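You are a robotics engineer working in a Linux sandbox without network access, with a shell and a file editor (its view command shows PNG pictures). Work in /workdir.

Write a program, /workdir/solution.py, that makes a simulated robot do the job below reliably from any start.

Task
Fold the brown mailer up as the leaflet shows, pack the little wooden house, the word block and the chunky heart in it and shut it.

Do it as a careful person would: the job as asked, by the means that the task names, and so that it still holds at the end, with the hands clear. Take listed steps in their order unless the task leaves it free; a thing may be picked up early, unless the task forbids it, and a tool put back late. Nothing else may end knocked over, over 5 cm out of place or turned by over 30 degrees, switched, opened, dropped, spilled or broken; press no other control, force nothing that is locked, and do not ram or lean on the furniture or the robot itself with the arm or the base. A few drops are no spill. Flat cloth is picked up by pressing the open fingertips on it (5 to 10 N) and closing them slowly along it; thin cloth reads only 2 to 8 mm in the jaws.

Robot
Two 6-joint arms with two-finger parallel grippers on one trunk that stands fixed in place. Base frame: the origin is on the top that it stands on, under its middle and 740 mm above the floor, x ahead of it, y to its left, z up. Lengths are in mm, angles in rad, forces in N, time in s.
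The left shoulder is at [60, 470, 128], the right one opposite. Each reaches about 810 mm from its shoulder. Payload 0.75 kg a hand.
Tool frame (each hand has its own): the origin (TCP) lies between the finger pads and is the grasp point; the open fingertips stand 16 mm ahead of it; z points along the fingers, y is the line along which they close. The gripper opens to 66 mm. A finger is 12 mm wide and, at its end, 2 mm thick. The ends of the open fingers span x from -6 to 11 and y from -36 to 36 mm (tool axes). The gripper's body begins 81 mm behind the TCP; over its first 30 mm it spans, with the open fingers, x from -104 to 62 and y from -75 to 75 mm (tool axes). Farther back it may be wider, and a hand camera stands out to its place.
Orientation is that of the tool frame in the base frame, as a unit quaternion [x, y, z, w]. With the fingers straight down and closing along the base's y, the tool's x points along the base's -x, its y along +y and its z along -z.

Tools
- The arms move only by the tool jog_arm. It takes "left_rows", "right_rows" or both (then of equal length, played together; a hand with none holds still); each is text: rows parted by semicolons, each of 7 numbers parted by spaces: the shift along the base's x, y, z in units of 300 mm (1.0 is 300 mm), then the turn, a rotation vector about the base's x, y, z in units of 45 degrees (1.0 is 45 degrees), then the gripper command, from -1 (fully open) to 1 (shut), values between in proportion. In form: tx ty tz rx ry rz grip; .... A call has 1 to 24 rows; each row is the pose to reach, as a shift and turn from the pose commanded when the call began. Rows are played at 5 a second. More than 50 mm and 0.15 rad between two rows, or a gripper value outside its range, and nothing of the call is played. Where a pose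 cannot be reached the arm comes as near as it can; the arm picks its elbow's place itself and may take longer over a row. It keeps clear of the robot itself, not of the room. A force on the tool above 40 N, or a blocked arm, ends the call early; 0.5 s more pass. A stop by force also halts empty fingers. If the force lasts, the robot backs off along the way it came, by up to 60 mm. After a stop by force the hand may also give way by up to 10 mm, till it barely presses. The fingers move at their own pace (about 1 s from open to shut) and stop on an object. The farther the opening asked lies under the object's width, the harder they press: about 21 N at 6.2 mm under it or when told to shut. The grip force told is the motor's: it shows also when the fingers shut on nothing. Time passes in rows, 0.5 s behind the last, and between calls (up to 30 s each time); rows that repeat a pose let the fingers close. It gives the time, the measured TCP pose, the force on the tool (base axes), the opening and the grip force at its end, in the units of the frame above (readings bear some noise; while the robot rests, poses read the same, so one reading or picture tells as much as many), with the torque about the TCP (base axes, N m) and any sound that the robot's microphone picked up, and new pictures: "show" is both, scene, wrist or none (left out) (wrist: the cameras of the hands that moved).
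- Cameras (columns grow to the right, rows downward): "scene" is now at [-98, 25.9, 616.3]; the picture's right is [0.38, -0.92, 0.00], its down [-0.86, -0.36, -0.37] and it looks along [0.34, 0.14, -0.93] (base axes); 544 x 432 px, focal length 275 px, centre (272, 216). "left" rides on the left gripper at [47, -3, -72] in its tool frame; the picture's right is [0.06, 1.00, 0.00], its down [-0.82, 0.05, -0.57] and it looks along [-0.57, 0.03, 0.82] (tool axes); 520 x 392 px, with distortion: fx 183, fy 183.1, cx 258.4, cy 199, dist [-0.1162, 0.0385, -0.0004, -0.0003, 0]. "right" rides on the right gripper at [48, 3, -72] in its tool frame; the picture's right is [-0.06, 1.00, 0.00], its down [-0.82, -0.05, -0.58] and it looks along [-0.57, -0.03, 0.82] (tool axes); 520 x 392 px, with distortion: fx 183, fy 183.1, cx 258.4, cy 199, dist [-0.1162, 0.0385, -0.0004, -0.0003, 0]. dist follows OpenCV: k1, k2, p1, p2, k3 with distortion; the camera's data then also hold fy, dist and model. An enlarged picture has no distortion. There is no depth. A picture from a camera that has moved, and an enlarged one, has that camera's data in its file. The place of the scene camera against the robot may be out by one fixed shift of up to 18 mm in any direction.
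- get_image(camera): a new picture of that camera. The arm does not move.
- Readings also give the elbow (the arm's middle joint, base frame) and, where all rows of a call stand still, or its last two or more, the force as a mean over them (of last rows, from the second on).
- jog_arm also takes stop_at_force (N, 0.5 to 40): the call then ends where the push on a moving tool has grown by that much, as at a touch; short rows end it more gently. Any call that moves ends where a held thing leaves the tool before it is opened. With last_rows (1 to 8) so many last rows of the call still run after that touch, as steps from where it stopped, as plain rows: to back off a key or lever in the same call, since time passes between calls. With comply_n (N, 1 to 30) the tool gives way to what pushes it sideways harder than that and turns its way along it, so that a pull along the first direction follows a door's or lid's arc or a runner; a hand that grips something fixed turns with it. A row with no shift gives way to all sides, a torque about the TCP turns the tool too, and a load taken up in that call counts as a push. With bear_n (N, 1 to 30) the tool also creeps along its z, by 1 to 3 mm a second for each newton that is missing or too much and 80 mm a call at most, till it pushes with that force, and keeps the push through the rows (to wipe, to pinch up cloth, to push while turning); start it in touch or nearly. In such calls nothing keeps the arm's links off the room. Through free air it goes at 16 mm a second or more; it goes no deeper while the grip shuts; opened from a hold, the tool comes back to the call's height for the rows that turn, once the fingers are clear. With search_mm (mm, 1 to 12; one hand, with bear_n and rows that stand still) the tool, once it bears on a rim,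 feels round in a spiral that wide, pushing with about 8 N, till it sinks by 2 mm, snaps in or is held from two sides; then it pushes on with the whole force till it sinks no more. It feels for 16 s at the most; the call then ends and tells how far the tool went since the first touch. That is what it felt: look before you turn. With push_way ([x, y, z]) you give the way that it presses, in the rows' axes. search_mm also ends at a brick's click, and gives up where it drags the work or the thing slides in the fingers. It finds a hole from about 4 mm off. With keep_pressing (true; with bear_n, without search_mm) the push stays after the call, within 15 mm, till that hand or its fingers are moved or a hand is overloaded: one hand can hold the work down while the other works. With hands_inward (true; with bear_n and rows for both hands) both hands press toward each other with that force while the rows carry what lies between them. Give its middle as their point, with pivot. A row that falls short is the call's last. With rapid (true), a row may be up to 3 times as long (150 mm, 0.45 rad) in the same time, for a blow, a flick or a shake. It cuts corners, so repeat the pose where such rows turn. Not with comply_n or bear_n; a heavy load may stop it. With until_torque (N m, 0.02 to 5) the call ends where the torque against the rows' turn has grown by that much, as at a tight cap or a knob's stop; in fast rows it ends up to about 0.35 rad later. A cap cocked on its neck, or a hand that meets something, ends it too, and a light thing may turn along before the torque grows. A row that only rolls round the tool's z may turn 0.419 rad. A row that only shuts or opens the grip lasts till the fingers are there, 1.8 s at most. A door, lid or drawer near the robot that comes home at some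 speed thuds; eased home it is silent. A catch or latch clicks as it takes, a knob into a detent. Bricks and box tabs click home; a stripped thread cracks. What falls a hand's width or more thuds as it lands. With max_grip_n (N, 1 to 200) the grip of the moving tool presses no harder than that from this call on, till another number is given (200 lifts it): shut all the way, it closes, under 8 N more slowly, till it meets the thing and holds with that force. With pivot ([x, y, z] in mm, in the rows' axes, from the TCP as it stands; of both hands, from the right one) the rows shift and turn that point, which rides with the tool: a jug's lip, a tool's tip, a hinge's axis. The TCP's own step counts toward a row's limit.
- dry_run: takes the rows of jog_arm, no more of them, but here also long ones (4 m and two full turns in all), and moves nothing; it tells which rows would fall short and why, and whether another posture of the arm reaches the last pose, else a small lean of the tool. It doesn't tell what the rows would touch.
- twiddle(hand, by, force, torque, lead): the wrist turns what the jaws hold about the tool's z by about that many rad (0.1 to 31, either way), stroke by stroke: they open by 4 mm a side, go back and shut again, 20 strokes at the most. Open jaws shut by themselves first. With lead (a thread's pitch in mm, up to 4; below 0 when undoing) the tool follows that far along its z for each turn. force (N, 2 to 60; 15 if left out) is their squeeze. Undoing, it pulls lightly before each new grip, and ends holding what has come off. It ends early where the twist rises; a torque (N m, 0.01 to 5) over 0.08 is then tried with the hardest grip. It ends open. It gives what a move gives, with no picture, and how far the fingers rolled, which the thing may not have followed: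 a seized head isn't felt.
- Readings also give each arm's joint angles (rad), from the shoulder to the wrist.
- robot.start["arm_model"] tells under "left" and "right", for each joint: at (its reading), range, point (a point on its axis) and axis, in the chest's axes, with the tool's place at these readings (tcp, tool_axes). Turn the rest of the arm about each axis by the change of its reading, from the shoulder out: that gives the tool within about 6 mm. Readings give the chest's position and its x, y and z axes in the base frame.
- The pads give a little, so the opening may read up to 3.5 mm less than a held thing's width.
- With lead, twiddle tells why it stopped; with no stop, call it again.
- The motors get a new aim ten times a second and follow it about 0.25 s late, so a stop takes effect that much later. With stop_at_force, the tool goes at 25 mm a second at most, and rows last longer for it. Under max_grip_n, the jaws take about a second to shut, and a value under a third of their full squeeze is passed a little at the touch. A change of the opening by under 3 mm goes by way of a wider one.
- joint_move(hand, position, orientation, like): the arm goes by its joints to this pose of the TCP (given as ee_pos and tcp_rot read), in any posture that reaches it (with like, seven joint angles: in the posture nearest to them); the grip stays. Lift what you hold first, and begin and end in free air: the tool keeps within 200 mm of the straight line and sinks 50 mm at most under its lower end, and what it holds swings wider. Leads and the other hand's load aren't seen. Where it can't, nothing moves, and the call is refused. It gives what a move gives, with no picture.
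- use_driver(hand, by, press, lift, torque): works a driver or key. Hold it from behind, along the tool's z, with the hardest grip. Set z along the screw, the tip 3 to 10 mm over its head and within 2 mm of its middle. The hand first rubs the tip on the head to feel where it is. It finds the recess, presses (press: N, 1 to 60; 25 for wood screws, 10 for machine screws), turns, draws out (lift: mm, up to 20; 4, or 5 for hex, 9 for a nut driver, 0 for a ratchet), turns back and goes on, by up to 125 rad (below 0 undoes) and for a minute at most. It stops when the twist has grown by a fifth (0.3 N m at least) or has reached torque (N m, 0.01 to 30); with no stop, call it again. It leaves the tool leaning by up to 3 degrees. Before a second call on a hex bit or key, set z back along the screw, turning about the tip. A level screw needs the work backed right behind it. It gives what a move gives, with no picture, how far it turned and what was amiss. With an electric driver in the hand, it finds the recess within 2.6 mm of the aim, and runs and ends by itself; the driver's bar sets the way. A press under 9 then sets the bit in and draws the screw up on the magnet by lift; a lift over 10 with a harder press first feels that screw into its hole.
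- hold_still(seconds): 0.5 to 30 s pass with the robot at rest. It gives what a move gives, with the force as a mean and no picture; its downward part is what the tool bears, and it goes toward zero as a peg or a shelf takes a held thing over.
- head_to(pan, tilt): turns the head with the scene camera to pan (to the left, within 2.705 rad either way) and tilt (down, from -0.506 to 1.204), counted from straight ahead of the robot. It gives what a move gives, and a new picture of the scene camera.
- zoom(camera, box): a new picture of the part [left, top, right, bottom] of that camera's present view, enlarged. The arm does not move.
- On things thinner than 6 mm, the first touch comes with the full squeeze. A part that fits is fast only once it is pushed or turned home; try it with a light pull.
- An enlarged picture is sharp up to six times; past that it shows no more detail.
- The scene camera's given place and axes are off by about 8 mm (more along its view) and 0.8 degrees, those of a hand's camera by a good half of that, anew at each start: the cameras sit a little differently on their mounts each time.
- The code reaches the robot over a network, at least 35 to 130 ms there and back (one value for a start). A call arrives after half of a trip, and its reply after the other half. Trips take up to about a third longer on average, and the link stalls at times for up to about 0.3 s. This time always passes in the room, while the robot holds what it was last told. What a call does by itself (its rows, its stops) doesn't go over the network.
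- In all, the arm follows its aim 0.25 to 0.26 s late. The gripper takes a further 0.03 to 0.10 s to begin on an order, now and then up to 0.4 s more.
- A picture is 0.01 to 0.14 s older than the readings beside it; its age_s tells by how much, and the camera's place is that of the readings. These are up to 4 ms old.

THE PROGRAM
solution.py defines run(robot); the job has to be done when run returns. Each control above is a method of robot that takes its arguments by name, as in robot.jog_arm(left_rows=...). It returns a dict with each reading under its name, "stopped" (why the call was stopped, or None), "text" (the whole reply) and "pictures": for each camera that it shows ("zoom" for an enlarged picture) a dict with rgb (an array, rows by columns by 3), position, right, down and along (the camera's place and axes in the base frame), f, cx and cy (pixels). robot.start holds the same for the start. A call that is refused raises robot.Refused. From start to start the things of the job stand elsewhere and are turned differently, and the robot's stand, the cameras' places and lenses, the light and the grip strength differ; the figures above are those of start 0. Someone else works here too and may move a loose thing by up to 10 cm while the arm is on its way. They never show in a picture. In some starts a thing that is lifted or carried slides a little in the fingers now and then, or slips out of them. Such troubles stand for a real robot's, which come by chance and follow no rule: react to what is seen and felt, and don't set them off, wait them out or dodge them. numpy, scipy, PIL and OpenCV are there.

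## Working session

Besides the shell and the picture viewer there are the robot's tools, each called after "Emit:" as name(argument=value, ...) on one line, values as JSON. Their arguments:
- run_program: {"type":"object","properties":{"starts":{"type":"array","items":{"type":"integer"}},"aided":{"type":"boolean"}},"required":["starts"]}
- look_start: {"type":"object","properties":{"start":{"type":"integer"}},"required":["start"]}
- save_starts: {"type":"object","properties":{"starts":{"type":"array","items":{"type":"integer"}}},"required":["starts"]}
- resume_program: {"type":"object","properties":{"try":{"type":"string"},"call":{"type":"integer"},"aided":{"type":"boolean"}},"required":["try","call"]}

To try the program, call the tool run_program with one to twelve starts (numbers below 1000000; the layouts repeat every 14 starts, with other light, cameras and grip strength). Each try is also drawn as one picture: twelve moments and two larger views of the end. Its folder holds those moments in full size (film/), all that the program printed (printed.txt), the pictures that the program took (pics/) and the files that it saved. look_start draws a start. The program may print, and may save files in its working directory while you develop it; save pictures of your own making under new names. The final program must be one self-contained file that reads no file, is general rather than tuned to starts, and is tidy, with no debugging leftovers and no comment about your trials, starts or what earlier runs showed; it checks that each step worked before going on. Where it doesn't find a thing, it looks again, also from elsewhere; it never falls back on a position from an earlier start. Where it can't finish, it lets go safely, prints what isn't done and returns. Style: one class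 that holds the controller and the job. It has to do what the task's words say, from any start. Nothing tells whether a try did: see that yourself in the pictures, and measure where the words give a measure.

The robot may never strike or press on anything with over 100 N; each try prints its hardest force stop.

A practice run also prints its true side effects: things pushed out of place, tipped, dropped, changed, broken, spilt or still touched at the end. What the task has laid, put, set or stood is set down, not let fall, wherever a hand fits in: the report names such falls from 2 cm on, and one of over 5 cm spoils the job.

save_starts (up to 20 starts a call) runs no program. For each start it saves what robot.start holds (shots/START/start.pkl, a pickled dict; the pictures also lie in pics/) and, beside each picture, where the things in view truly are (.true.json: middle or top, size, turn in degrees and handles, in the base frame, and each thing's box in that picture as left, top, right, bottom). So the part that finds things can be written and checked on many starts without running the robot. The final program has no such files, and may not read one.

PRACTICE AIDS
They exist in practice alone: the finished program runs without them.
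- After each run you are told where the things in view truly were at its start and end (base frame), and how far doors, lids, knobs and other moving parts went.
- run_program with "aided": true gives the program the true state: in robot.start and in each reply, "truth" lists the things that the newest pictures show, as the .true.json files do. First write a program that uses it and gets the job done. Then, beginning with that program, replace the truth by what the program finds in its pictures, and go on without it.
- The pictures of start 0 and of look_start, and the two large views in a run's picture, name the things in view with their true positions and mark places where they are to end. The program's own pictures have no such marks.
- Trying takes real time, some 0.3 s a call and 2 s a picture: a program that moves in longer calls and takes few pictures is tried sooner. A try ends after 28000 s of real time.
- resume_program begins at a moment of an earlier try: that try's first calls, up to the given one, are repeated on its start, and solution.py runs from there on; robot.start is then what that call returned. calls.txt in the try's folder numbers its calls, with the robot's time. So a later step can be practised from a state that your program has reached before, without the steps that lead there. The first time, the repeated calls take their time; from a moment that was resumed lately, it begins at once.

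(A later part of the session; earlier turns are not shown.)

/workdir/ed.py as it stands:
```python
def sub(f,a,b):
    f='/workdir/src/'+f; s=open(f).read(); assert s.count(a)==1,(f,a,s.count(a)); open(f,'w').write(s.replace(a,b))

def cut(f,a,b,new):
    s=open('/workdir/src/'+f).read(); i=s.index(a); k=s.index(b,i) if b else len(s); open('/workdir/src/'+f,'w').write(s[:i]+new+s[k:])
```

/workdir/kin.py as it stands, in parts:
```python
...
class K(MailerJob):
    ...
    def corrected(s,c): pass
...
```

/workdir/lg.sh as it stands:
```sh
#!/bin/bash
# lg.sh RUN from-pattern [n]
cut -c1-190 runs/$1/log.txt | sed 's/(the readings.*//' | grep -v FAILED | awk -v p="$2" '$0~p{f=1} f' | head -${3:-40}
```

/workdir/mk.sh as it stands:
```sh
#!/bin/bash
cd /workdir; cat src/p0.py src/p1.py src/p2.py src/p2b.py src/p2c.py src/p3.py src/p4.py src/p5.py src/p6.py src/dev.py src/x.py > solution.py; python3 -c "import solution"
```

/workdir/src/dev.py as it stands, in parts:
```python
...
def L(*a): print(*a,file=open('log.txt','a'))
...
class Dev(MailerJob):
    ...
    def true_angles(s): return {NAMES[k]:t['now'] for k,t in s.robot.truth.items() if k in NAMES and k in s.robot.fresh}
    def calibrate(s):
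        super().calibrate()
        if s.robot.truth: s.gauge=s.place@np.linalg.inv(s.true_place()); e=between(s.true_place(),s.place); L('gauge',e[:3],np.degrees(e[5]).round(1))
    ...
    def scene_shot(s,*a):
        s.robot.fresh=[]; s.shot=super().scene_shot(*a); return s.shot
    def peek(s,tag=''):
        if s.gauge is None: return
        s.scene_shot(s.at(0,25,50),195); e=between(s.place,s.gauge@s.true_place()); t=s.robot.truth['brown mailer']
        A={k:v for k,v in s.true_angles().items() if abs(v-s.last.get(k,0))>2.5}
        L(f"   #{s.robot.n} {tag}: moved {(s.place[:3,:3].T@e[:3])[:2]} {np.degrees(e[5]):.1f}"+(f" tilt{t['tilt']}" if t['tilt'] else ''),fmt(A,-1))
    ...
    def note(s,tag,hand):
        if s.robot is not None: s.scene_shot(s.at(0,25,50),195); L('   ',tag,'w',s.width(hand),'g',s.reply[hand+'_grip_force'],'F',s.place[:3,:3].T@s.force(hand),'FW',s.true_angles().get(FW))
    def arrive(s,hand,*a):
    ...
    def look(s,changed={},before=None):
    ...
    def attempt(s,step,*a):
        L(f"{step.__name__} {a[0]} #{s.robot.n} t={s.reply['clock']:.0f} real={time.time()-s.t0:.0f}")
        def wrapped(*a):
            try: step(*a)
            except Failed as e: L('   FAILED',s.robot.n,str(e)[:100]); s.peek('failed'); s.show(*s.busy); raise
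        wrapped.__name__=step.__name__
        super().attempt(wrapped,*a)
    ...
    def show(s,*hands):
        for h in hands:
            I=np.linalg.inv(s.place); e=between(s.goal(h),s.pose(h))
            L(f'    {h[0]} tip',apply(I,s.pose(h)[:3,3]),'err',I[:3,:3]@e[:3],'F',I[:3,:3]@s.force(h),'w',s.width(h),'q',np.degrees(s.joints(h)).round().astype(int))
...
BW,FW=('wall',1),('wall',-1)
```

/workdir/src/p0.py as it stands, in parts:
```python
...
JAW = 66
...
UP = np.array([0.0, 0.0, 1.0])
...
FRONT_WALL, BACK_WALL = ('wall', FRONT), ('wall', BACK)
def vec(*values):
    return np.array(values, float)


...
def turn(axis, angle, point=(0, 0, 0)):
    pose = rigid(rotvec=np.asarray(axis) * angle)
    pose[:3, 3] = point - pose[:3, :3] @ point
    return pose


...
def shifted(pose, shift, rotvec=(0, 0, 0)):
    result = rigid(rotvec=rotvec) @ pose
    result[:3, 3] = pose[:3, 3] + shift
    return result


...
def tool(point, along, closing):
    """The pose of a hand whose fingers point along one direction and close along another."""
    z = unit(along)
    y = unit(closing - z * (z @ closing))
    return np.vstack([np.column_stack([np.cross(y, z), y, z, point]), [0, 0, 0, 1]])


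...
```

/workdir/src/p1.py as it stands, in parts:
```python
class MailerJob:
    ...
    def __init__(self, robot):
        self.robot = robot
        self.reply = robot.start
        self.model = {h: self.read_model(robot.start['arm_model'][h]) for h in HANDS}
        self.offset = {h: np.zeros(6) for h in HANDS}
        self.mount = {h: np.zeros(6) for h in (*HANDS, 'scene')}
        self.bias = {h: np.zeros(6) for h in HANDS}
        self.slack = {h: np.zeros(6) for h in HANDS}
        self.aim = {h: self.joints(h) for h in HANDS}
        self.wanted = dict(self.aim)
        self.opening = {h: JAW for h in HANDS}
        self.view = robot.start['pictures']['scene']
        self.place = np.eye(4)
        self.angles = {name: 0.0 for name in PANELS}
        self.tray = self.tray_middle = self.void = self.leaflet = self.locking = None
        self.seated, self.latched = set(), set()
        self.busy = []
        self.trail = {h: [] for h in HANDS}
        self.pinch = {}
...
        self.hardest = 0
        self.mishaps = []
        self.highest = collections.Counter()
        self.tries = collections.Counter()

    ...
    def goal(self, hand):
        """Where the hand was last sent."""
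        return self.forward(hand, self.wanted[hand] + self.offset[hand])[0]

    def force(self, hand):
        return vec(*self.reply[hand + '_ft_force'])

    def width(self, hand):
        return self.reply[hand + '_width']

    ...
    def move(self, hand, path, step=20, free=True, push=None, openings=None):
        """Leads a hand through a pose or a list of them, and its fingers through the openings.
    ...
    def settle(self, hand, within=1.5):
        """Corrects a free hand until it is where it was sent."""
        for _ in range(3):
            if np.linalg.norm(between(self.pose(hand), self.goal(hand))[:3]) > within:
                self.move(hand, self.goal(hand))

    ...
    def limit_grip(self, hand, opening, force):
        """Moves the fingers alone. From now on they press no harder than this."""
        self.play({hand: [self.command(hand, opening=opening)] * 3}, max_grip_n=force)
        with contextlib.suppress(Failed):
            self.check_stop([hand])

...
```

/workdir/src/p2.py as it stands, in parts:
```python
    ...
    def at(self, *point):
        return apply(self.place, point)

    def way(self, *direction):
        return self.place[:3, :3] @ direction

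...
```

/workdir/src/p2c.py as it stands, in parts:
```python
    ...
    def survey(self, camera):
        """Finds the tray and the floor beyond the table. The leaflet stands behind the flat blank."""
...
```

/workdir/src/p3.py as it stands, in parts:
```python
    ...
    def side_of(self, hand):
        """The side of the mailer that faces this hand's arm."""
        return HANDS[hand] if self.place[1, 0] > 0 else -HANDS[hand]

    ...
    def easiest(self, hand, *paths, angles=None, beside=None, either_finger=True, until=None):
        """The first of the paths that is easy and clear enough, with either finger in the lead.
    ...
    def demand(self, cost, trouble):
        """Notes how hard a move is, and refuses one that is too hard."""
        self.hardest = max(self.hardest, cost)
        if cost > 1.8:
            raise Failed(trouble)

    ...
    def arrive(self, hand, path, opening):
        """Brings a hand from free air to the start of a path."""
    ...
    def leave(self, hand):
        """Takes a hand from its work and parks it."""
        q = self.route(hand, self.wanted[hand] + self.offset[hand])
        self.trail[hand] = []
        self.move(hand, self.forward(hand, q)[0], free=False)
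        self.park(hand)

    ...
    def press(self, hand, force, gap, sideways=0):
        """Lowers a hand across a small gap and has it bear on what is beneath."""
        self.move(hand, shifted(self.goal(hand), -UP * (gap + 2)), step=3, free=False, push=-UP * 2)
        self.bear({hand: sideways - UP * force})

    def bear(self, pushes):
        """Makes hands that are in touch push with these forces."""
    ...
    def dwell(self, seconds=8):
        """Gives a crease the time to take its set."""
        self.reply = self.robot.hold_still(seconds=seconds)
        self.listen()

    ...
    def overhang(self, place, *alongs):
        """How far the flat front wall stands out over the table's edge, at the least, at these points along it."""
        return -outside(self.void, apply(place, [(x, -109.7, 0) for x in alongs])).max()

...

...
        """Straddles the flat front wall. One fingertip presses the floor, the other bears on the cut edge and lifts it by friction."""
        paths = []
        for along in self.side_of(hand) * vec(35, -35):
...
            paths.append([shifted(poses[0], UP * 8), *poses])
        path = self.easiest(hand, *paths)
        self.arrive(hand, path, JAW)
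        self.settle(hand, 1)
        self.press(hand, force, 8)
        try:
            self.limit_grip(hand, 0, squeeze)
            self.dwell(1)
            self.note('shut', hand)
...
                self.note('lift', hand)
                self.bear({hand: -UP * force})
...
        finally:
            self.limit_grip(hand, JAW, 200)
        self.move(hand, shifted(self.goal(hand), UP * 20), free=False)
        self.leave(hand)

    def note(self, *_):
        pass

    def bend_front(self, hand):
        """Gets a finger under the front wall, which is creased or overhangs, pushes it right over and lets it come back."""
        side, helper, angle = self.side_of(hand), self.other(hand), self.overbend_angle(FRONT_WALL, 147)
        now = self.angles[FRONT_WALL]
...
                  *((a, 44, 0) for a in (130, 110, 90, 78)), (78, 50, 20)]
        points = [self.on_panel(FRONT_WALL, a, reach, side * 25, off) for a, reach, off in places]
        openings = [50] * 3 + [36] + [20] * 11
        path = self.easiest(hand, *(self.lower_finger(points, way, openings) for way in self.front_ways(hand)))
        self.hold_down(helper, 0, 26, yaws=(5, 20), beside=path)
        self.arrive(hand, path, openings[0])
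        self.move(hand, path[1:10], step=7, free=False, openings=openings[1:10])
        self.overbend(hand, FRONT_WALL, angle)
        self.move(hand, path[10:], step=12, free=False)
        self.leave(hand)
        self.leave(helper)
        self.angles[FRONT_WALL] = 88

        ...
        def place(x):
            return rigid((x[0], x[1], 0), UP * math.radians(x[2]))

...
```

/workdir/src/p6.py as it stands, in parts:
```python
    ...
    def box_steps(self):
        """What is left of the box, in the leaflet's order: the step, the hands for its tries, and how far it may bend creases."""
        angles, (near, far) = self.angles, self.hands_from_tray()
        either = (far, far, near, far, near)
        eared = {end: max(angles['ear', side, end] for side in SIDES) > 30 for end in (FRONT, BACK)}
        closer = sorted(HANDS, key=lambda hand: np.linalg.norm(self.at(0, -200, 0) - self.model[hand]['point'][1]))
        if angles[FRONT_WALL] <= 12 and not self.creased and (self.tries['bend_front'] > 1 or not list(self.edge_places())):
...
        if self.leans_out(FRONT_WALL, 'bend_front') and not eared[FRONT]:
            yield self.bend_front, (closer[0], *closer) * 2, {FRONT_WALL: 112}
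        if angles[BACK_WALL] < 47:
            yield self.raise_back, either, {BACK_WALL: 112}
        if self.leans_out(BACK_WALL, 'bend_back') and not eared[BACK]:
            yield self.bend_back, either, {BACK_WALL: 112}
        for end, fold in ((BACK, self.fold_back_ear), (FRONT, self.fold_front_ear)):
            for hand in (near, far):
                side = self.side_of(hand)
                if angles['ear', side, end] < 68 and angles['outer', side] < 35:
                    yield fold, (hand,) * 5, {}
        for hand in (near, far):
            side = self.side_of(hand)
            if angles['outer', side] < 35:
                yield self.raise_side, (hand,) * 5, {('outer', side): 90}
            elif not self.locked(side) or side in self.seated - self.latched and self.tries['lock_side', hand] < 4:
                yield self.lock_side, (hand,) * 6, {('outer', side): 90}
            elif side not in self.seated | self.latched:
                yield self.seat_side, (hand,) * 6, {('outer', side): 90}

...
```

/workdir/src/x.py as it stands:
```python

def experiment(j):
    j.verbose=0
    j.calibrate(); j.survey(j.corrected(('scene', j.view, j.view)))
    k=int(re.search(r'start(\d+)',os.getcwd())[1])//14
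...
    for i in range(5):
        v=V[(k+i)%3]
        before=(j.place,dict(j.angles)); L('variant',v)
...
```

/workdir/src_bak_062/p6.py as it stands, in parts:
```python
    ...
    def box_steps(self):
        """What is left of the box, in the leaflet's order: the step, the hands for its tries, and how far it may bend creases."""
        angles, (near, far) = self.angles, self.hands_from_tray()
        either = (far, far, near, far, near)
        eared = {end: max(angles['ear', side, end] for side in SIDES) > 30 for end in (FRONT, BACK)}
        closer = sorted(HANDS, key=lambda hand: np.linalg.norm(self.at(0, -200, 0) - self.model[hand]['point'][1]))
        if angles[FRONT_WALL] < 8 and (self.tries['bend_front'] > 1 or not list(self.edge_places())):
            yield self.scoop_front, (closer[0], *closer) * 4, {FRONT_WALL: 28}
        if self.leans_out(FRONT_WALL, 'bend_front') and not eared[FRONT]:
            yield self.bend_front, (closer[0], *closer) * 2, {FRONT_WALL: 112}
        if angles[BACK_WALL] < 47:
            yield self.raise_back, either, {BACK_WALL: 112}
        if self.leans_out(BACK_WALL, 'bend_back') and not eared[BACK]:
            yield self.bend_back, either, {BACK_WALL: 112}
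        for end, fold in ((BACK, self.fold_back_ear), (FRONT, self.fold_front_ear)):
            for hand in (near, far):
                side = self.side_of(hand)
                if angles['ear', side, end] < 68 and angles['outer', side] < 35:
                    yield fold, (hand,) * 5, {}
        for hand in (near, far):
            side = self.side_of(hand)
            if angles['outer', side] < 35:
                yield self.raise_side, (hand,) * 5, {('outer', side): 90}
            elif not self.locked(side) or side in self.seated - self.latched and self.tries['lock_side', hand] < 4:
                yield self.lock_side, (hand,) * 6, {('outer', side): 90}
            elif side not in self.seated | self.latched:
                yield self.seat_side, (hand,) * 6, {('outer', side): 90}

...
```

Emit:
run_program(starts=[52,66,80], aided=true)

```text
start 52: the program ran to its end; ended at 197 s after 152 calls; force stops 1, the hardest at 40 N; side effects: none; picture: runs/066_start52/film.png
truly, at the start (base frame, mm): brown mailer middle [109.0, 121.0, 2.0], turned -86.0 degrees; little wooden house middle [258.0, -273.0, 13.0], turned 176.0 degrees; brown mailer inside top [113.0, 122.0, 3.0], turned -86.0 degrees; word block middle [178.0, -276.0, 13.0], turned 87.0 degrees; chunky heart middle [338.0, -269.0, 13.0], turned 100.0 degrees; brown mailer right lid wing middle [276.0, 32.0, 2.0], turned to 0.0 degrees (shut 90.0, open 0.0); brown mailer right back ear middle [196.0, 16.0, 2.0], turned to 0.0 degrees (shut 90.0, open 0.0); brown mailer lid middle [269.0, 132.0, 2.0], turned to -0.0 degrees (shut 90.0, open 0.0); brown mailer tuck flap middle [345.0, 137.0, 2.0], turned to -0.0 degrees (shut 90.0, open 0.0); mailer leaflet middle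 [497.0, 102.0, 133.0], turned -86.0 degrees; brown mailer back wall middle [190.0, 127.0, 2.0], turned to -0.0 degrees (shut 90.0, open 0.0); brown mailer right outer wall middle [117.0, 2.0, 2.0], turned to -0.0 degrees (shut 90.0, open 0.0); brown mailer right wall top middle [119.0, -30.0, 2.0], turned to 0.0 degrees (shut 90.0, open 0.0); brown mailer right inner wall middle [121.0, -61.0, 2.0], turned to 0.0 degrees (shut 90.0, open 0.0); brown mailer left lid wing middle [263.0, 232.0, 2.0], turned to 0.0 degrees (shut 90.0, open 0.0); brown mailer left back ear middle [182.0, 237.0, 2.0], turned to 0.0 degrees (shut 90.0, open 0.0)
truly, at the end (base frame, mm): brown mailer middle [144.0, 122.0, 2.0], turned -86.0 degrees; little wooden house middle [258.0, -273.0, 13.0], turned 176.0 degrees; brown mailer inside top [148.0, 122.0, 3.0], turned -86.0 degrees; word block middle [178.0, -276.0, 13.0], turned 87.0 degrees; chunky heart middle [338.0, -269.0, 13.0], turned 100.0 degrees; order tray middle [258.0, -273.0, 8.0], turned 92.0 degrees; brown mailer left lid wing middle [297.0, 233.0, 2.0], turned to 0.3 degrees (shut 90.0, open 0.0); brown mailer left back ear middle [216.0, 238.0, 2.0], turned to 0.3 degrees (shut 90.0, open 0.0); brown mailer left inner wall middle [131.0, 304.0, 2.0], turned to -0.1 degrees (shut 90.0, open 0.0); brown mailer left wall top middle [133.0, 273.0, 2.0], turned to -0.1 degrees (shut 90.0, open 0.0); brown mailer left outer wall middle [135.0, 241.0, 2.0], turned to 0.6 degrees (shut 90.0, open 0.0); brown mailer lid middle [304.0, 133.0, 2.0], turned to 0.0 degrees (shut 90.0, open 0.0); brown mailer back wall middle [225.0, 128.0, 2.0], turned to 0.1 degrees (shut 90.0, open 0.0); brown mailer left front ear middle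 [57.0, 226.0, 8.0], turned to 0.0 degrees (shut 90.0, open 0.0); brown mailer tuck flap middle [379.0, 138.0, 2.0], turned to 0.1 degrees (shut 90.0, open 0.0); mailer leaflet middle [502.0, 101.0, 133.0], turned -86.0 degrees
truly, parts that move: brown mailer right lid wing turns from 90 (shut) to 0 (open) degrees: 0 at the start, 0 to 0 on the way, 0 at the end; brown mailer right back ear turns from 90 (shut) to 0 (open) degrees: 0 at the start, 0 to 0.7 on the way, 0.7 at the end; brown mailer lid turns from 90 (shut) to 0 (open) degrees: -0 at the start, -0 to 0.2 on the way, 0 at the end; brown mailer tuck flap turns from 90 (shut) to 0 (open) degrees: -0 at the start, -0 to 0.2 on the way, 0.1 at the end; brown mailer back wall turns from 90 (shut) to 0 (open) degrees: -0 at the start, -0.2 to 0.2 on the way, 0.1 at the end; brown mailer right outer wall turns from 90 (shut) to 0 (open) degrees: -0 at the start, -0 to 1.4 on the way, 0.3 at the end; brown mailer right wall top turns from 90 (shut) to 0 (open) degrees: 0 at the start, -0.1 to 0 on the way, -0.1 at the end; brown mailer right inner wall turns from 90 (shut) to 0 (open) degrees: 0 at the start, 0 to 0 on the way, 0 at the end

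start 66: the program ran to its end; ended at 175 s after 116 calls; force stops 0; side effects: none; picture: runs/066_start66/film.png
truly, at the start (base frame, mm): brown mailer middle [109.0, 121.0, 2.0], turned -86.0 degrees; little wooden house middle [258.0, -273.0, 13.0], turned 176.0 degrees; brown mailer inside top [113.0, 122.0, 3.0], turned -86.0 degrees; word block middle [178.0, -276.0, 13.0], turned 87.0 degrees; chunky heart middle [338.0, -269.0, 13.0], turned 100.0 degrees; brown mailer right lid wing middle [276.0, 32.0, 2.0], turned to 0.0 degrees (shut 90.0, open 0.0); brown mailer right back ear middle [196.0, 16.0, 2.0], turned to 0.0 degrees (shut 90.0, open 0.0); brown mailer lid middle [269.0, 132.0, 2.0], turned to -0.0 degrees (shut 90.0, open 0.0); brown mailer tuck flap middle [345.0, 137.0, 2.0], turned to -0.0 degrees (shut 90.0, open 0.0); mailer leaflet middle [497.0, 102.0, 133.0], turned -86.0 degrees; brown mailer back wall middle [190.0, 127.0, 2.0], turned to -0.0 degrees (shut 90.0, open 0.0); brown mailer right outer wall middle [117.0, 2.0, 2.0], turned to -0.0 degrees (shut 90.0, open 0.0); brown mailer right wall top middle [119.0, -30.0, 2.0], turned to 0.0 degrees (shut 90.0, open 0.0); brown mailer right inner wall middle [121.0, -61.0, 2.0], turned to 0.0 degrees (shut 90.0, open 0.0); brown mailer left lid wing middle [263.0, 232.0, 2.0], turned to 0.0 degrees (shut 90.0, open 0.0); brown mailer left back ear middle [182.0, 237.0, 2.0], turned to 0.0 degrees (shut 90.0, open 0.0)
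truly, at the end (base frame, mm): brown mailer middle [114.0, 122.0, 2.0], turned -90.0 degrees; little wooden house middle [258.0, -273.0, 13.0], turned 176.0 degrees; brown mailer inside top [118.0, 122.0, 3.0], turned -90.0 degrees; word block middle [178.0, -276.0, 13.0], turned 87.0 degrees; chunky heart middle [338.0, -269.0, 13.0], turned 100.0 degrees; order tray middle [258.0, -273.0, 8.0], turned 92.0 degrees; brown mailer left lid wing middle [275.0, 223.0, 2.0], turned to 0.0 degrees (shut 90.0, open 0.0); brown mailer left back ear middle [193.0, 233.0, 2.0], turned to 0.5 degrees (shut 90.0, open 0.0); brown mailer left inner wall middle [114.0, 305.0, 2.0], turned to 0.0 degrees (shut 90.0, open 0.0); brown mailer left wall top middle [114.0, 274.0, 2.0], turned to 0.1 degrees (shut 90.0, open 0.0); brown mailer left outer wall middle [114.0, 242.0, 2.0], turned to 0.3 degrees (shut 90.0, open 0.0); brown mailer lid middle [274.0, 123.0, 2.0], turned to -0.0 degrees (shut 90.0, open 0.0); brown mailer back wall middle [195.0, 122.0, 2.0], turned to -0.0 degrees (shut 90.0, open 0.0); brown mailer tuck flap middle [350.0, 123.0, 2.0], turned to 0.0 degrees (shut 90.0, open 0.0); brown mailer left front ear middle [34.0, 233.0, 2.0], turned to 0.8 degrees (shut 90.0, open 0.0); mailer leaflet middle [497.0, 102.0, 133.0], turned -86.0 degrees
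truly, parts that move: brown mailer right lid wing turns from 90 (shut) to 0 (open) degrees: 0 at the start, 0 to 0 on the way, 0 at the end; brown mailer right back ear turns from 90 (shut) to 0 (open) degrees: 0 at the start, 0 to 0.2 on the way, 0.2 at the end; brown mailer lid turns from 90 (shut) to 0 (open) degrees: -0 at the start, -0 to -0 on the way, -0 at the end; brown mailer tuck flap turns from 90 (shut) to 0 (open) degrees: -0 at the start, -0 to -0 on the way, 0 at the end; brown mailer back wall turns from 90 (shut) to 0 (open) degrees: -0 at the start, -0.3 to -0 on the way, -0 at the end; brown mailer right outer wall turns from 90 (shut) to 0 (open) degrees: -0 at the start, -0 to 0.6 on the way, 0.2 at the end; brown mailer right wall top turns from 90 (shut) to 0 (open) degrees: 0 at the start, 0 to 0.1 on the way, 0 at the end; brown mailer right inner wall turns from 90 (shut) to 0 (open) degrees: 0 at the start, 0 to 0 on the way, 0 at the end

start 80: the program ran to its end; ended at 187 s after 130 calls; force stops 0; side effects: none; picture: runs/066_start80/film.png
truly, at the start (base frame, mm): brown mailer middle [109.0, 121.0, 2.0], turned -86.0 degrees; little wooden house middle [258.0, -273.0, 13.0], turned 176.0 degrees; brown mailer inside top [113.0, 122.0, 3.0], turned -86.0 degrees; word block middle [178.0, -276.0, 13.0], turned 87.0 degrees; chunky heart middle [338.0, -269.0, 13.0], turned 100.0 degrees; brown mailer right lid wing middle [276.0, 32.0, 2.0], turned to 0.0 degrees (shut 90.0, open 0.0); brown mailer right back ear middle [196.0, 16.0, 2.0], turned to 0.0 degrees (shut 90.0, open 0.0); brown mailer lid middle [269.0, 132.0, 2.0], turned to -0.0 degrees (shut 90.0, open 0.0); brown mailer tuck flap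 middle [345.0, 137.0, 2.0], turned to -0.0 degrees (shut 90.0, open 0.0); mailer leaflet middle [497.0, 102.0, 133.0], turned -86.0 degrees; brown mailer back wall middle [190.0, 127.0, 2.0], turned to -0.0 degrees (shut 90.0, open 0.0); brown mailer right outer wall middle [117.0, 2.0, 2.0], turned to -0.0 degrees (shut 90.0, open 0.0); brown mailer right wall top middle [119.0, -30.0, 2.0], turned to 0.0 degrees (shut 90.0, open 0.0); order tray middle [258.0, -273.0, 8.0], turned 92.0 degrees; brown mailer right inner wall middle [121.0, -61.0, 2.0], turned to 0.0 degrees (shut 90.0, open 0.0); brown mailer left lid wing middle [263.0, 232.0, 2.0], turned to 0.0 degrees (shut 90.0, open 0.0)
truly, at the end (base frame, mm): brown mailer middle [150.0, 128.0, 2.0], turned -90.0 degrees; little wooden house middle [258.0, -273.0, 13.0], turned 176.0 degrees; brown mailer inside top [154.0, 128.0, 3.0], turned -90.0 degrees; word block middle [178.0, -276.0, 13.0], turned 87.0 degrees; chunky heart middle [338.0, -269.0, 13.0], turned 100.0 degrees; order tray middle [258.0, -273.0, 8.0], turned 92.0 degrees; brown mailer left inner wall middle [149.0, 311.0, 2.0], turned to -0.1 degrees (shut 90.0, open 0.0); brown mailer left back ear middle [229.0, 239.0, 2.0], turned to 0.5 degrees (shut 90.0, open 0.0); brown mailer left lid wing middle [310.0, 229.0, 2.0], turned to 0.2 degrees (shut 90.0, open 0.0); brown mailer left wall top middle [149.0, 279.0, 2.0], turned to -0.0 degrees (shut 90.0, open 0.0); brown mailer left outer wall middle [149.0, 248.0, 2.0], turned to 0.3 degrees (shut 90.0, open 0.0); brown mailer left front ear middle [70.0, 238.0, 4.0], turned to 0.2 degrees (shut 90.0, open 0.0); brown mailer back wall middle [231.0, 128.0, 2.0], turned to -0.4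 degrees (shut 90.0, open 0.0); brown mailer lid middle [310.0, 128.0, 2.0], turned to 0.1 degrees (shut 90.0, open 0.0); brown mailer tuck flap middle [386.0, 129.0, 2.0], turned to -0.1 degrees (shut 90.0, open 0.0); mailer leaflet middle [508.0, 100.0, 133.0], turned -88.0 degrees
truly, parts that move: brown mailer right lid wing turns from 90 (shut) to 0 (open) degrees: 0 at the start, 0 to 0 on the way, 0 at the end; brown mailer right back ear turns from 90 (shut) to 0 (open) degrees: 0 at the start, 0 to 0.2 on the way, 0.2 at the end; brown mailer lid turns from 90 (shut) to 0 (open) degrees: -0 at the start, -0 to 0.1 on the way, 0.1 at the end; brown mailer tuck flap turns from 90 (shut) to 0 (open) degrees: -0 at the start, -0.1 to -0 on the way, -0.1 at the end; brown mailer back wall turns from 90 (shut) to 0 (open) degrees: -0 at the start, -0.5 to 0.1 on the way, -0.4 at the end; brown mailer right outer wall turns from 90 (shut) to 0 (open) degrees: -0 at the start, -0 to 0.3 on the way, 0.1 at the end; brown mailer right wall top turns from 90 (shut) to 0 (open) degrees: 0 at the start, 0 to 0 on the way, -0 at the end; brown mailer right inner wall turns from 90 (shut) to 0 (open) degrees: 0 at the start, 0 to 0 on the way, 0 at the end
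```

```bash
cd /workdir && for k in 52 66 80; do ./lg.sh 066_start$k "variant" 36; done
```

```text
variant (11, 22, 3, 6)
   tight left 1.2/39
   shut tilt -2.4 w 62.5 g 9.3 in [-35.8 -47.5   2.3] F [ 4.4  0.5 26.1] blank [ 0. -0.] FW 0.2
      0 tilt 2.3 w 62.1 g 8.3 in [-36.  -47.7   2.6] F [ 8.4 -1.9 13.7] blank [ 0. -0.] FW 5.6
      1 tilt 6.8 w 62.3 g 9.1 in [-36.4 -47.5   2.6] F [ 8.3 -4.3 15.3] blank [-0.4  0.2] FW 10.4
      2 tilt 11.1 w 61.8 g 9.1 in [-36.4 -47.3   2.5] F [ 8.  -4.9 26.2] blank [-0.4  0.2] FW 15.1
      3 tilt 15.1 w 61.4 g 9.6 in [-36.8 -47.3   2.8] F [ 4.5 -6.9 20.6] blank [-0.6  0.4] FW 19.8
      4 tilt 18.9 w 61.0 g 9.7 in [-37.3 -46.1   2.8] F [ 0.4 -6.2 22.6] blank [-0.7  1.3] FW 23.4
      5 tilt 21.9 w 43.9 g 0.1 in [-38.3 -46.    3. ] F [ 6.   0.6 17.5] blank [-1.3  1.3] FW 6.5
  #85 SEEN 0.92 1s [124. 121.] -88 FW=5 e-f=3 | ERR [-0. -0.] 0 
   #86 after: moved [-0.1  0.3] -0.2 
variant (15, 22, 3, 6)
   shut tilt -1.8 w 61.6 g 15.4 in [-35.5 -47.6   2. ] F [ 3.7  0.8 19.5] blank [-0.5  0.3] FW 6.6
      0 tilt 2.9 w 54.2 g 15.7 in [-36.4 -51.9   2.2] F [ 7.2 -1.1  9.3] blank [-0.7  2.9] FW 11.2
      1 tilt 7.4 w 53.9 g 15.0 in [-36.6 -52.2   2.5] F [ 4.5 -3.5 26.3] blank [-0.7  2.9] FW 15.6
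      2 tilt 11.4 w 53.9 g 15.4 in [-36.5 -51.8   2.9] F [ 2.3 -4.3 21.8] blank [-0.7  3.1] FW 19.8
      3 tilt 15.2 w 53.9 g 15.1 in [-36.7 -51.6   2.8] F [ 1.1 -7.3 19.9] blank [-0.9  3.1] FW 23.5
      4 tilt 18.7 w 53.9 g 15.1 in [-36.6 -51.2   3.2] F [-0.8 -7.7 20.7] blank [-0.9  3.3] FW 27.1
      5 tilt 21.9 w 53.9 g 14.5 in [-36.8 -50.6   3.2] F [-1.4 -9.5 21.7] blank [-0.8  3.9] FW 29.6
      6 tilt 24.9 w 54.2 g 15.8 in [-36.8 -50.2   3.1] F [ -3.4 -11.2  22.5] blank [-0.6  3.9] FW 29.9
      7 tilt 27.8 w 54.3 g 15.8 in [-36.8 -49.6   3.4] F [ -4.5 -12.2  24.6] blank [-0.6  4.7] FW 29.3
   >> 119 stopped in row 1 (left hand): the held thing left the tool; the commanded pose is now the measured one
  #127 SEEN 0.92 1s [137. 121.] -86 FW=-0 e+f=4 e-f=8 tuck=3 | ERR [-1.  0.] -0 e-f=8
   #128 after: moved [0.1 1.2] 0.0 
variant (200, 22, 3, 6)
   >> 139 stopped in row 1 (left hand): the force on the tool passed its limit at 40 N 
   shut tilt -2.0 w 53.1 g 0.1 in [-35.2 -52.9   5.4] F [-0.4 -0.7  2.4] blank [-1.   6.6] FW 13.8
      0 tilt 2.6 w 32.4 g 33.7 in [-34.4 -66.2  10.7] F [ 4.6 -4.7 17.6] blank [-0.5  7.6] FW 24.0
  #151 SEEN 0.93 1s [145. 121.] -86 FW=0 e+f=8 tuck=-1 | ERR [-1. -0.] 0 e-f=10
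   #152 after: moved [-0.4  1. ] -0.3 
end #152 t=196 real=168
variant (15, 22, 3, 6)
   tight left 1.3/39
   shut tilt -2.0 w 62.4 g 15.9 in [-34.5 -47.2   2. ] F [ 7.4  0.9 19.8] blank [-0.2  0. ] FW 0.3
      0 tilt 2.8 w 49.3 g 0.4 in [-36.  -53.1   2. ] F [7.  0.5 8.2] blank [-0.7  1.1] FW 0.1
  #73 SEEN 0.92 1s [114. 122.] -88 FW=0 | ERR [-0. -0.] -0 
   #74 after: moved [-0.2  0.5] 0.0 
variant (200, 22, 3, 6)
   tight left 1.0/39
   shut tilt -1.7 w 47.7 g 32.7 in [-36.9 -57.5   2.1] F [ 1.6 -0.9 24.1] blank [0.1 4. ] FW 1.5
  #88 SEEN 0.93 1s [108. 122.] -89 FW=-0 | ERR [-1.  0.] 0 
   #89 after: moved [0.2 0.5] -0.3 
variant (11, 22, 3, 6)
   tight left 1.1/39
   shut tilt -1.9 w 61.8 g 9.0 in [-36.1 -47.9   2. ] F [ 4.1  0.6 24.9] blank [0.1 0.6] FW 0.2
      0 tilt 3.0 w 61.3 g 9.6 in [-36.2 -48.2   2.2] F [ 6.8 -0.6 13.9] blank [0.1 0.6] FW 5.6
      1 tilt 7.8 w 60.8 g 9.0 in [-36.3 -48.2   2.4] F [ 7.4 -3.3 18.9] blank [0.1 0.4] FW 10.9
      2 tilt 12.0 w 60.8 g 9.2 in [-36.7 -48.    2.2] F [ 4.4 -3.6 31. ] blank [0.1 0.4] FW 15.5
      3 tilt 15.7 w 45.6 g 0.0 in [-36.6 -48.6   2.7] F [ 5.8  1.9 17.1] blank [-0.7 -0.4] FW 0.9
  #115 SEEN 0.95 1s [115. 121.] -90 FW=2 e+f=8 | ERR [-1.  0.] 0 
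   #116 after: moved [0.2 0.7] -0.2 
end #116 t=175 real=149
variant (200, 22, 3, 6)
   tight left 1.2/39
   shut tilt -1.7 w 40.8 g 31.7 in [-36.2 -64.5   2.3] F [ 1.6 -4.6 22.5] blank [-0.3  4.4] FW 1.5
  #70 SEEN 0.97 1s [132. 122.] -87 FW=1 e+f=3 | ERR [-1. -0.] -0 
   #71 after: moved [-0.1  0.7] 0.0 
variant (11, 22, 3, 6)
   shut tilt -2.0 w 61.9 g 8.5 in [-36.3 -47.6   2.3] F [ 5.4  0.5 20. ] blank [0.  0.6] FW 0.1
      0 tilt 2.6 w 60.5 g 9.6 in [-38.3 -48.4   2.4] F [ 4.5 -1.3 11.8] blank [-1.4  0.7] FW 5.4
      1 tilt 7.3 w 60.5 g 9.1 in [-38.4 -48.2   2.4] F [ 8.7 -3.7 17.2] blank [-2.   0.6] FW 0.1
  #96 SEEN 0.95 1s [138. 125.] -88 FW=-0 e+f=11 tuck=3 | ERR [-1. -0.] 0 
   #97 after: moved [-0.   0.6] -0.1 
variant (15, 22, 3, 6)
   shut tilt -2.2 w 61.9 g 15.3 in [-35.8 -48.1   2.2] F [ 4.2  1.1 23.2] blank [-0.1  0.6] FW 0.3
      0 tilt 2.4 w 60.3 g 15.8 in [-36.5 -49.2   2.2] F [ 9.2 -0.9 14.2] blank [-0.7  0.6] FW 5.6
      1 tilt 6.9 w 59.0 g 15.9 in [-36.6 -50.1   2.4] F [ 2.8 -3.4 25.4] blank [-0.7  0.6] FW 10.0
      2 tilt 11.0 w 58.6 g 15.1 in [-37.1 -49.9   2.6] F [ 2.  -4.5 17.8] blank [-0.7  0.8] FW 14.5
      3 tilt 14.7 w 58.8 g 13.9 in [-37.  -49.7   2.8] F [-0.7 -6.2 20.4] blank [-0.7  0.8] FW 18.5
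      4 tilt 18.4 w 58.6 g 13.2 in [-37.3 -49.3   2.6] F [-2.3 -7.5 20. ] blank [-0.9  0.8] FW 22.2
      5 tilt 22.3 w 57.8 g 13.4 in [-37.2 -49.8   3.1] F [ -3.1 -12.3  22.4] blank [-0.8  1.6] FW 25.4
  #129 SEEN 0.97 1s [152. 127.] -90 FW=7 e+f=-1 | ERR [-0.  0.] 0 
   #130 after: moved [0.1 0.3] -0.0 
end #130 t=186 real=159
```

```bash
cd /workdir
cat > e_.py <<'E'
from ed import sub,cut
cut('p3.py','    def crease_front(','    def note(','''    def crease_front(self, hand, squeeze=13, force=22, parts=1):
        """Straddles the flat front wall. One fingertip presses the floor, the other bears on the cut edge and lifts it by friction."""
        paths = []
        for along in self.side_of(hand) * vec(35, -35):
            grasp = tool(self.at(along, JAW / 2 - 113.2, 2), -UP, self.way(0, 1, 0)) 
            poses = [turn(self.way(-1, 0, 0), math.radians(a), self.at(along, -54, 2)) @ grasp for a in np.linspace(-2, 26, 7)]
            paths.append([shifted(poses[0], UP * 8), *poses])
        path = self.easiest(hand, *paths)
        self.arrive(hand, path, JAW)
        self.settle(hand, 1)
        self.press(hand, force, 8)
        try:
            self.limit_grip(hand, 0, squeeze)
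            self.dwell(1)
            self.note('shut', hand)
            for part in np.array_split(range(2, 8), parts):
                shift = self.goal(hand)[:3, 3] - path[part[0] - 1][:3, 3]
                self.move(hand, [shifted(path[i], shift) for i in part], free=False, push=-UP * (force + 6))
                self.note('lift', hand)
                self.bear({hand: -UP * force})
            self.dwell(3)
            self.creased = self.width(hand) > 50
            self.dwell(3)
            self.note('held', hand)
            self.move(hand, shifted(self.goal(hand), UP * 10), free=False)
        finally:
            self.limit_grip(hand, JAW, 200)
        self.move(hand, shifted(self.goal(hand), UP * 20), free=False)
        self.leave(hand)

''')
sub('p3.py','''        if now < 60:
            free = self.overhang(self.place, side * 17, side * 33) > 23
            self.demand(0 if free or now >= 8 else 2, 'no finger gets under the front wall')
            now = -5 if free else 10
        places = [(now, 67, 7), (now, 50, 5), *((a, 46, 0) for a in np.linspace(max(now, 40), angle, 8)),
                  *((a, 44, 0) for a in (130, 110, 90, 78)), (78, 50, 20)]
''','''        entry = [(now, 67, 7), (now, 50, 5)]
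        if now < 60 and self.overhang(self.place, side * 17, side * 33) > 23:
            entry = [(-5, 67, 7), (-5, 50, 5)]
        elif now < 60:
            self.demand(0 if self.creased or now > 12 else 2, 'no finger gets under the front wall')
            entry = [(0, 67, -1), (0, 52, -1)]
        self.creased = False
        places = [*entry, *((a, 46, 0) for a in np.linspace(now if now > 60 else 40, angle, 8)),
                  *((a, 44, 0) for a in (130, 110, 90, 78)), (78, 50, 20)]
''')
sub('p1.py','''        self.hardest = 0
''','''        self.creased = False
        self.hardest = 0
''')
sub('p6.py','''        if angles[FRONT_WALL] < 8 and (self''','''        if angles[FRONT_WALL] <= 12 and not self.creased and (self''')
sub('p6.py',"yield self.crease_front, (closer[0], *closer) * 3, {FRONT_WALL: 36}","yield self.crease_front, (closer[0], *closer) * 4, {FRONT_WALL: 20}")
sub('dev.py',"""s.peek(tag); s.show(hand); L('      grip',s.reply[hand+'_grip_force'])""","""s.scene_shot(s.at(0,25,50),195); L('   ',tag,'w',s.width(hand),'g',s.reply[hand+'_grip_force'],'F',s.place[:3,:3].T@s.force(hand),'FW',s.true_angles().get(FW))""")
open('src/x.py','w').write('''
def experiment(j):
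    j.verbose=0
    j.calibrate(); j.survey(j.corrected(('scene', j.view, j.view)))
    k=int(re.search(r'start(\\d+)',os.getcwd())[1])//14
    V=((11,22,1),(14,22,1),(13,22,2))
    for i in range(5):
        v=V[(k+i)%3]
        before=(j.place,dict(j.angles)); L('variant',v)
        j.attempt(j.crease_front,'left',*v); j.look({FRONT_WALL:20},before); L('   rest',j.true_angles().get(FW),j.creased)
        if j.creased: break
''')
E
python3 e_.py && sed -i 's/return 60 if s.angles\[FRONT_WALL\]<8/return 60 if s.angles[FRONT_WALL]<13/' kin.py && ./mk.sh && grep -n "arrive(hand, path, openings\[0\])" -A3 src/p3.py | head -5
```

```text
242:        self.arrive(hand, path, openings[0])
243-        self.move(hand, path[1:10], step=7, free=False, openings=openings[1:10])
244-        self.overbend(hand, FRONT_WALL, angle)
245-        self.move(hand, path[10:], step=12, free=False)
--
```

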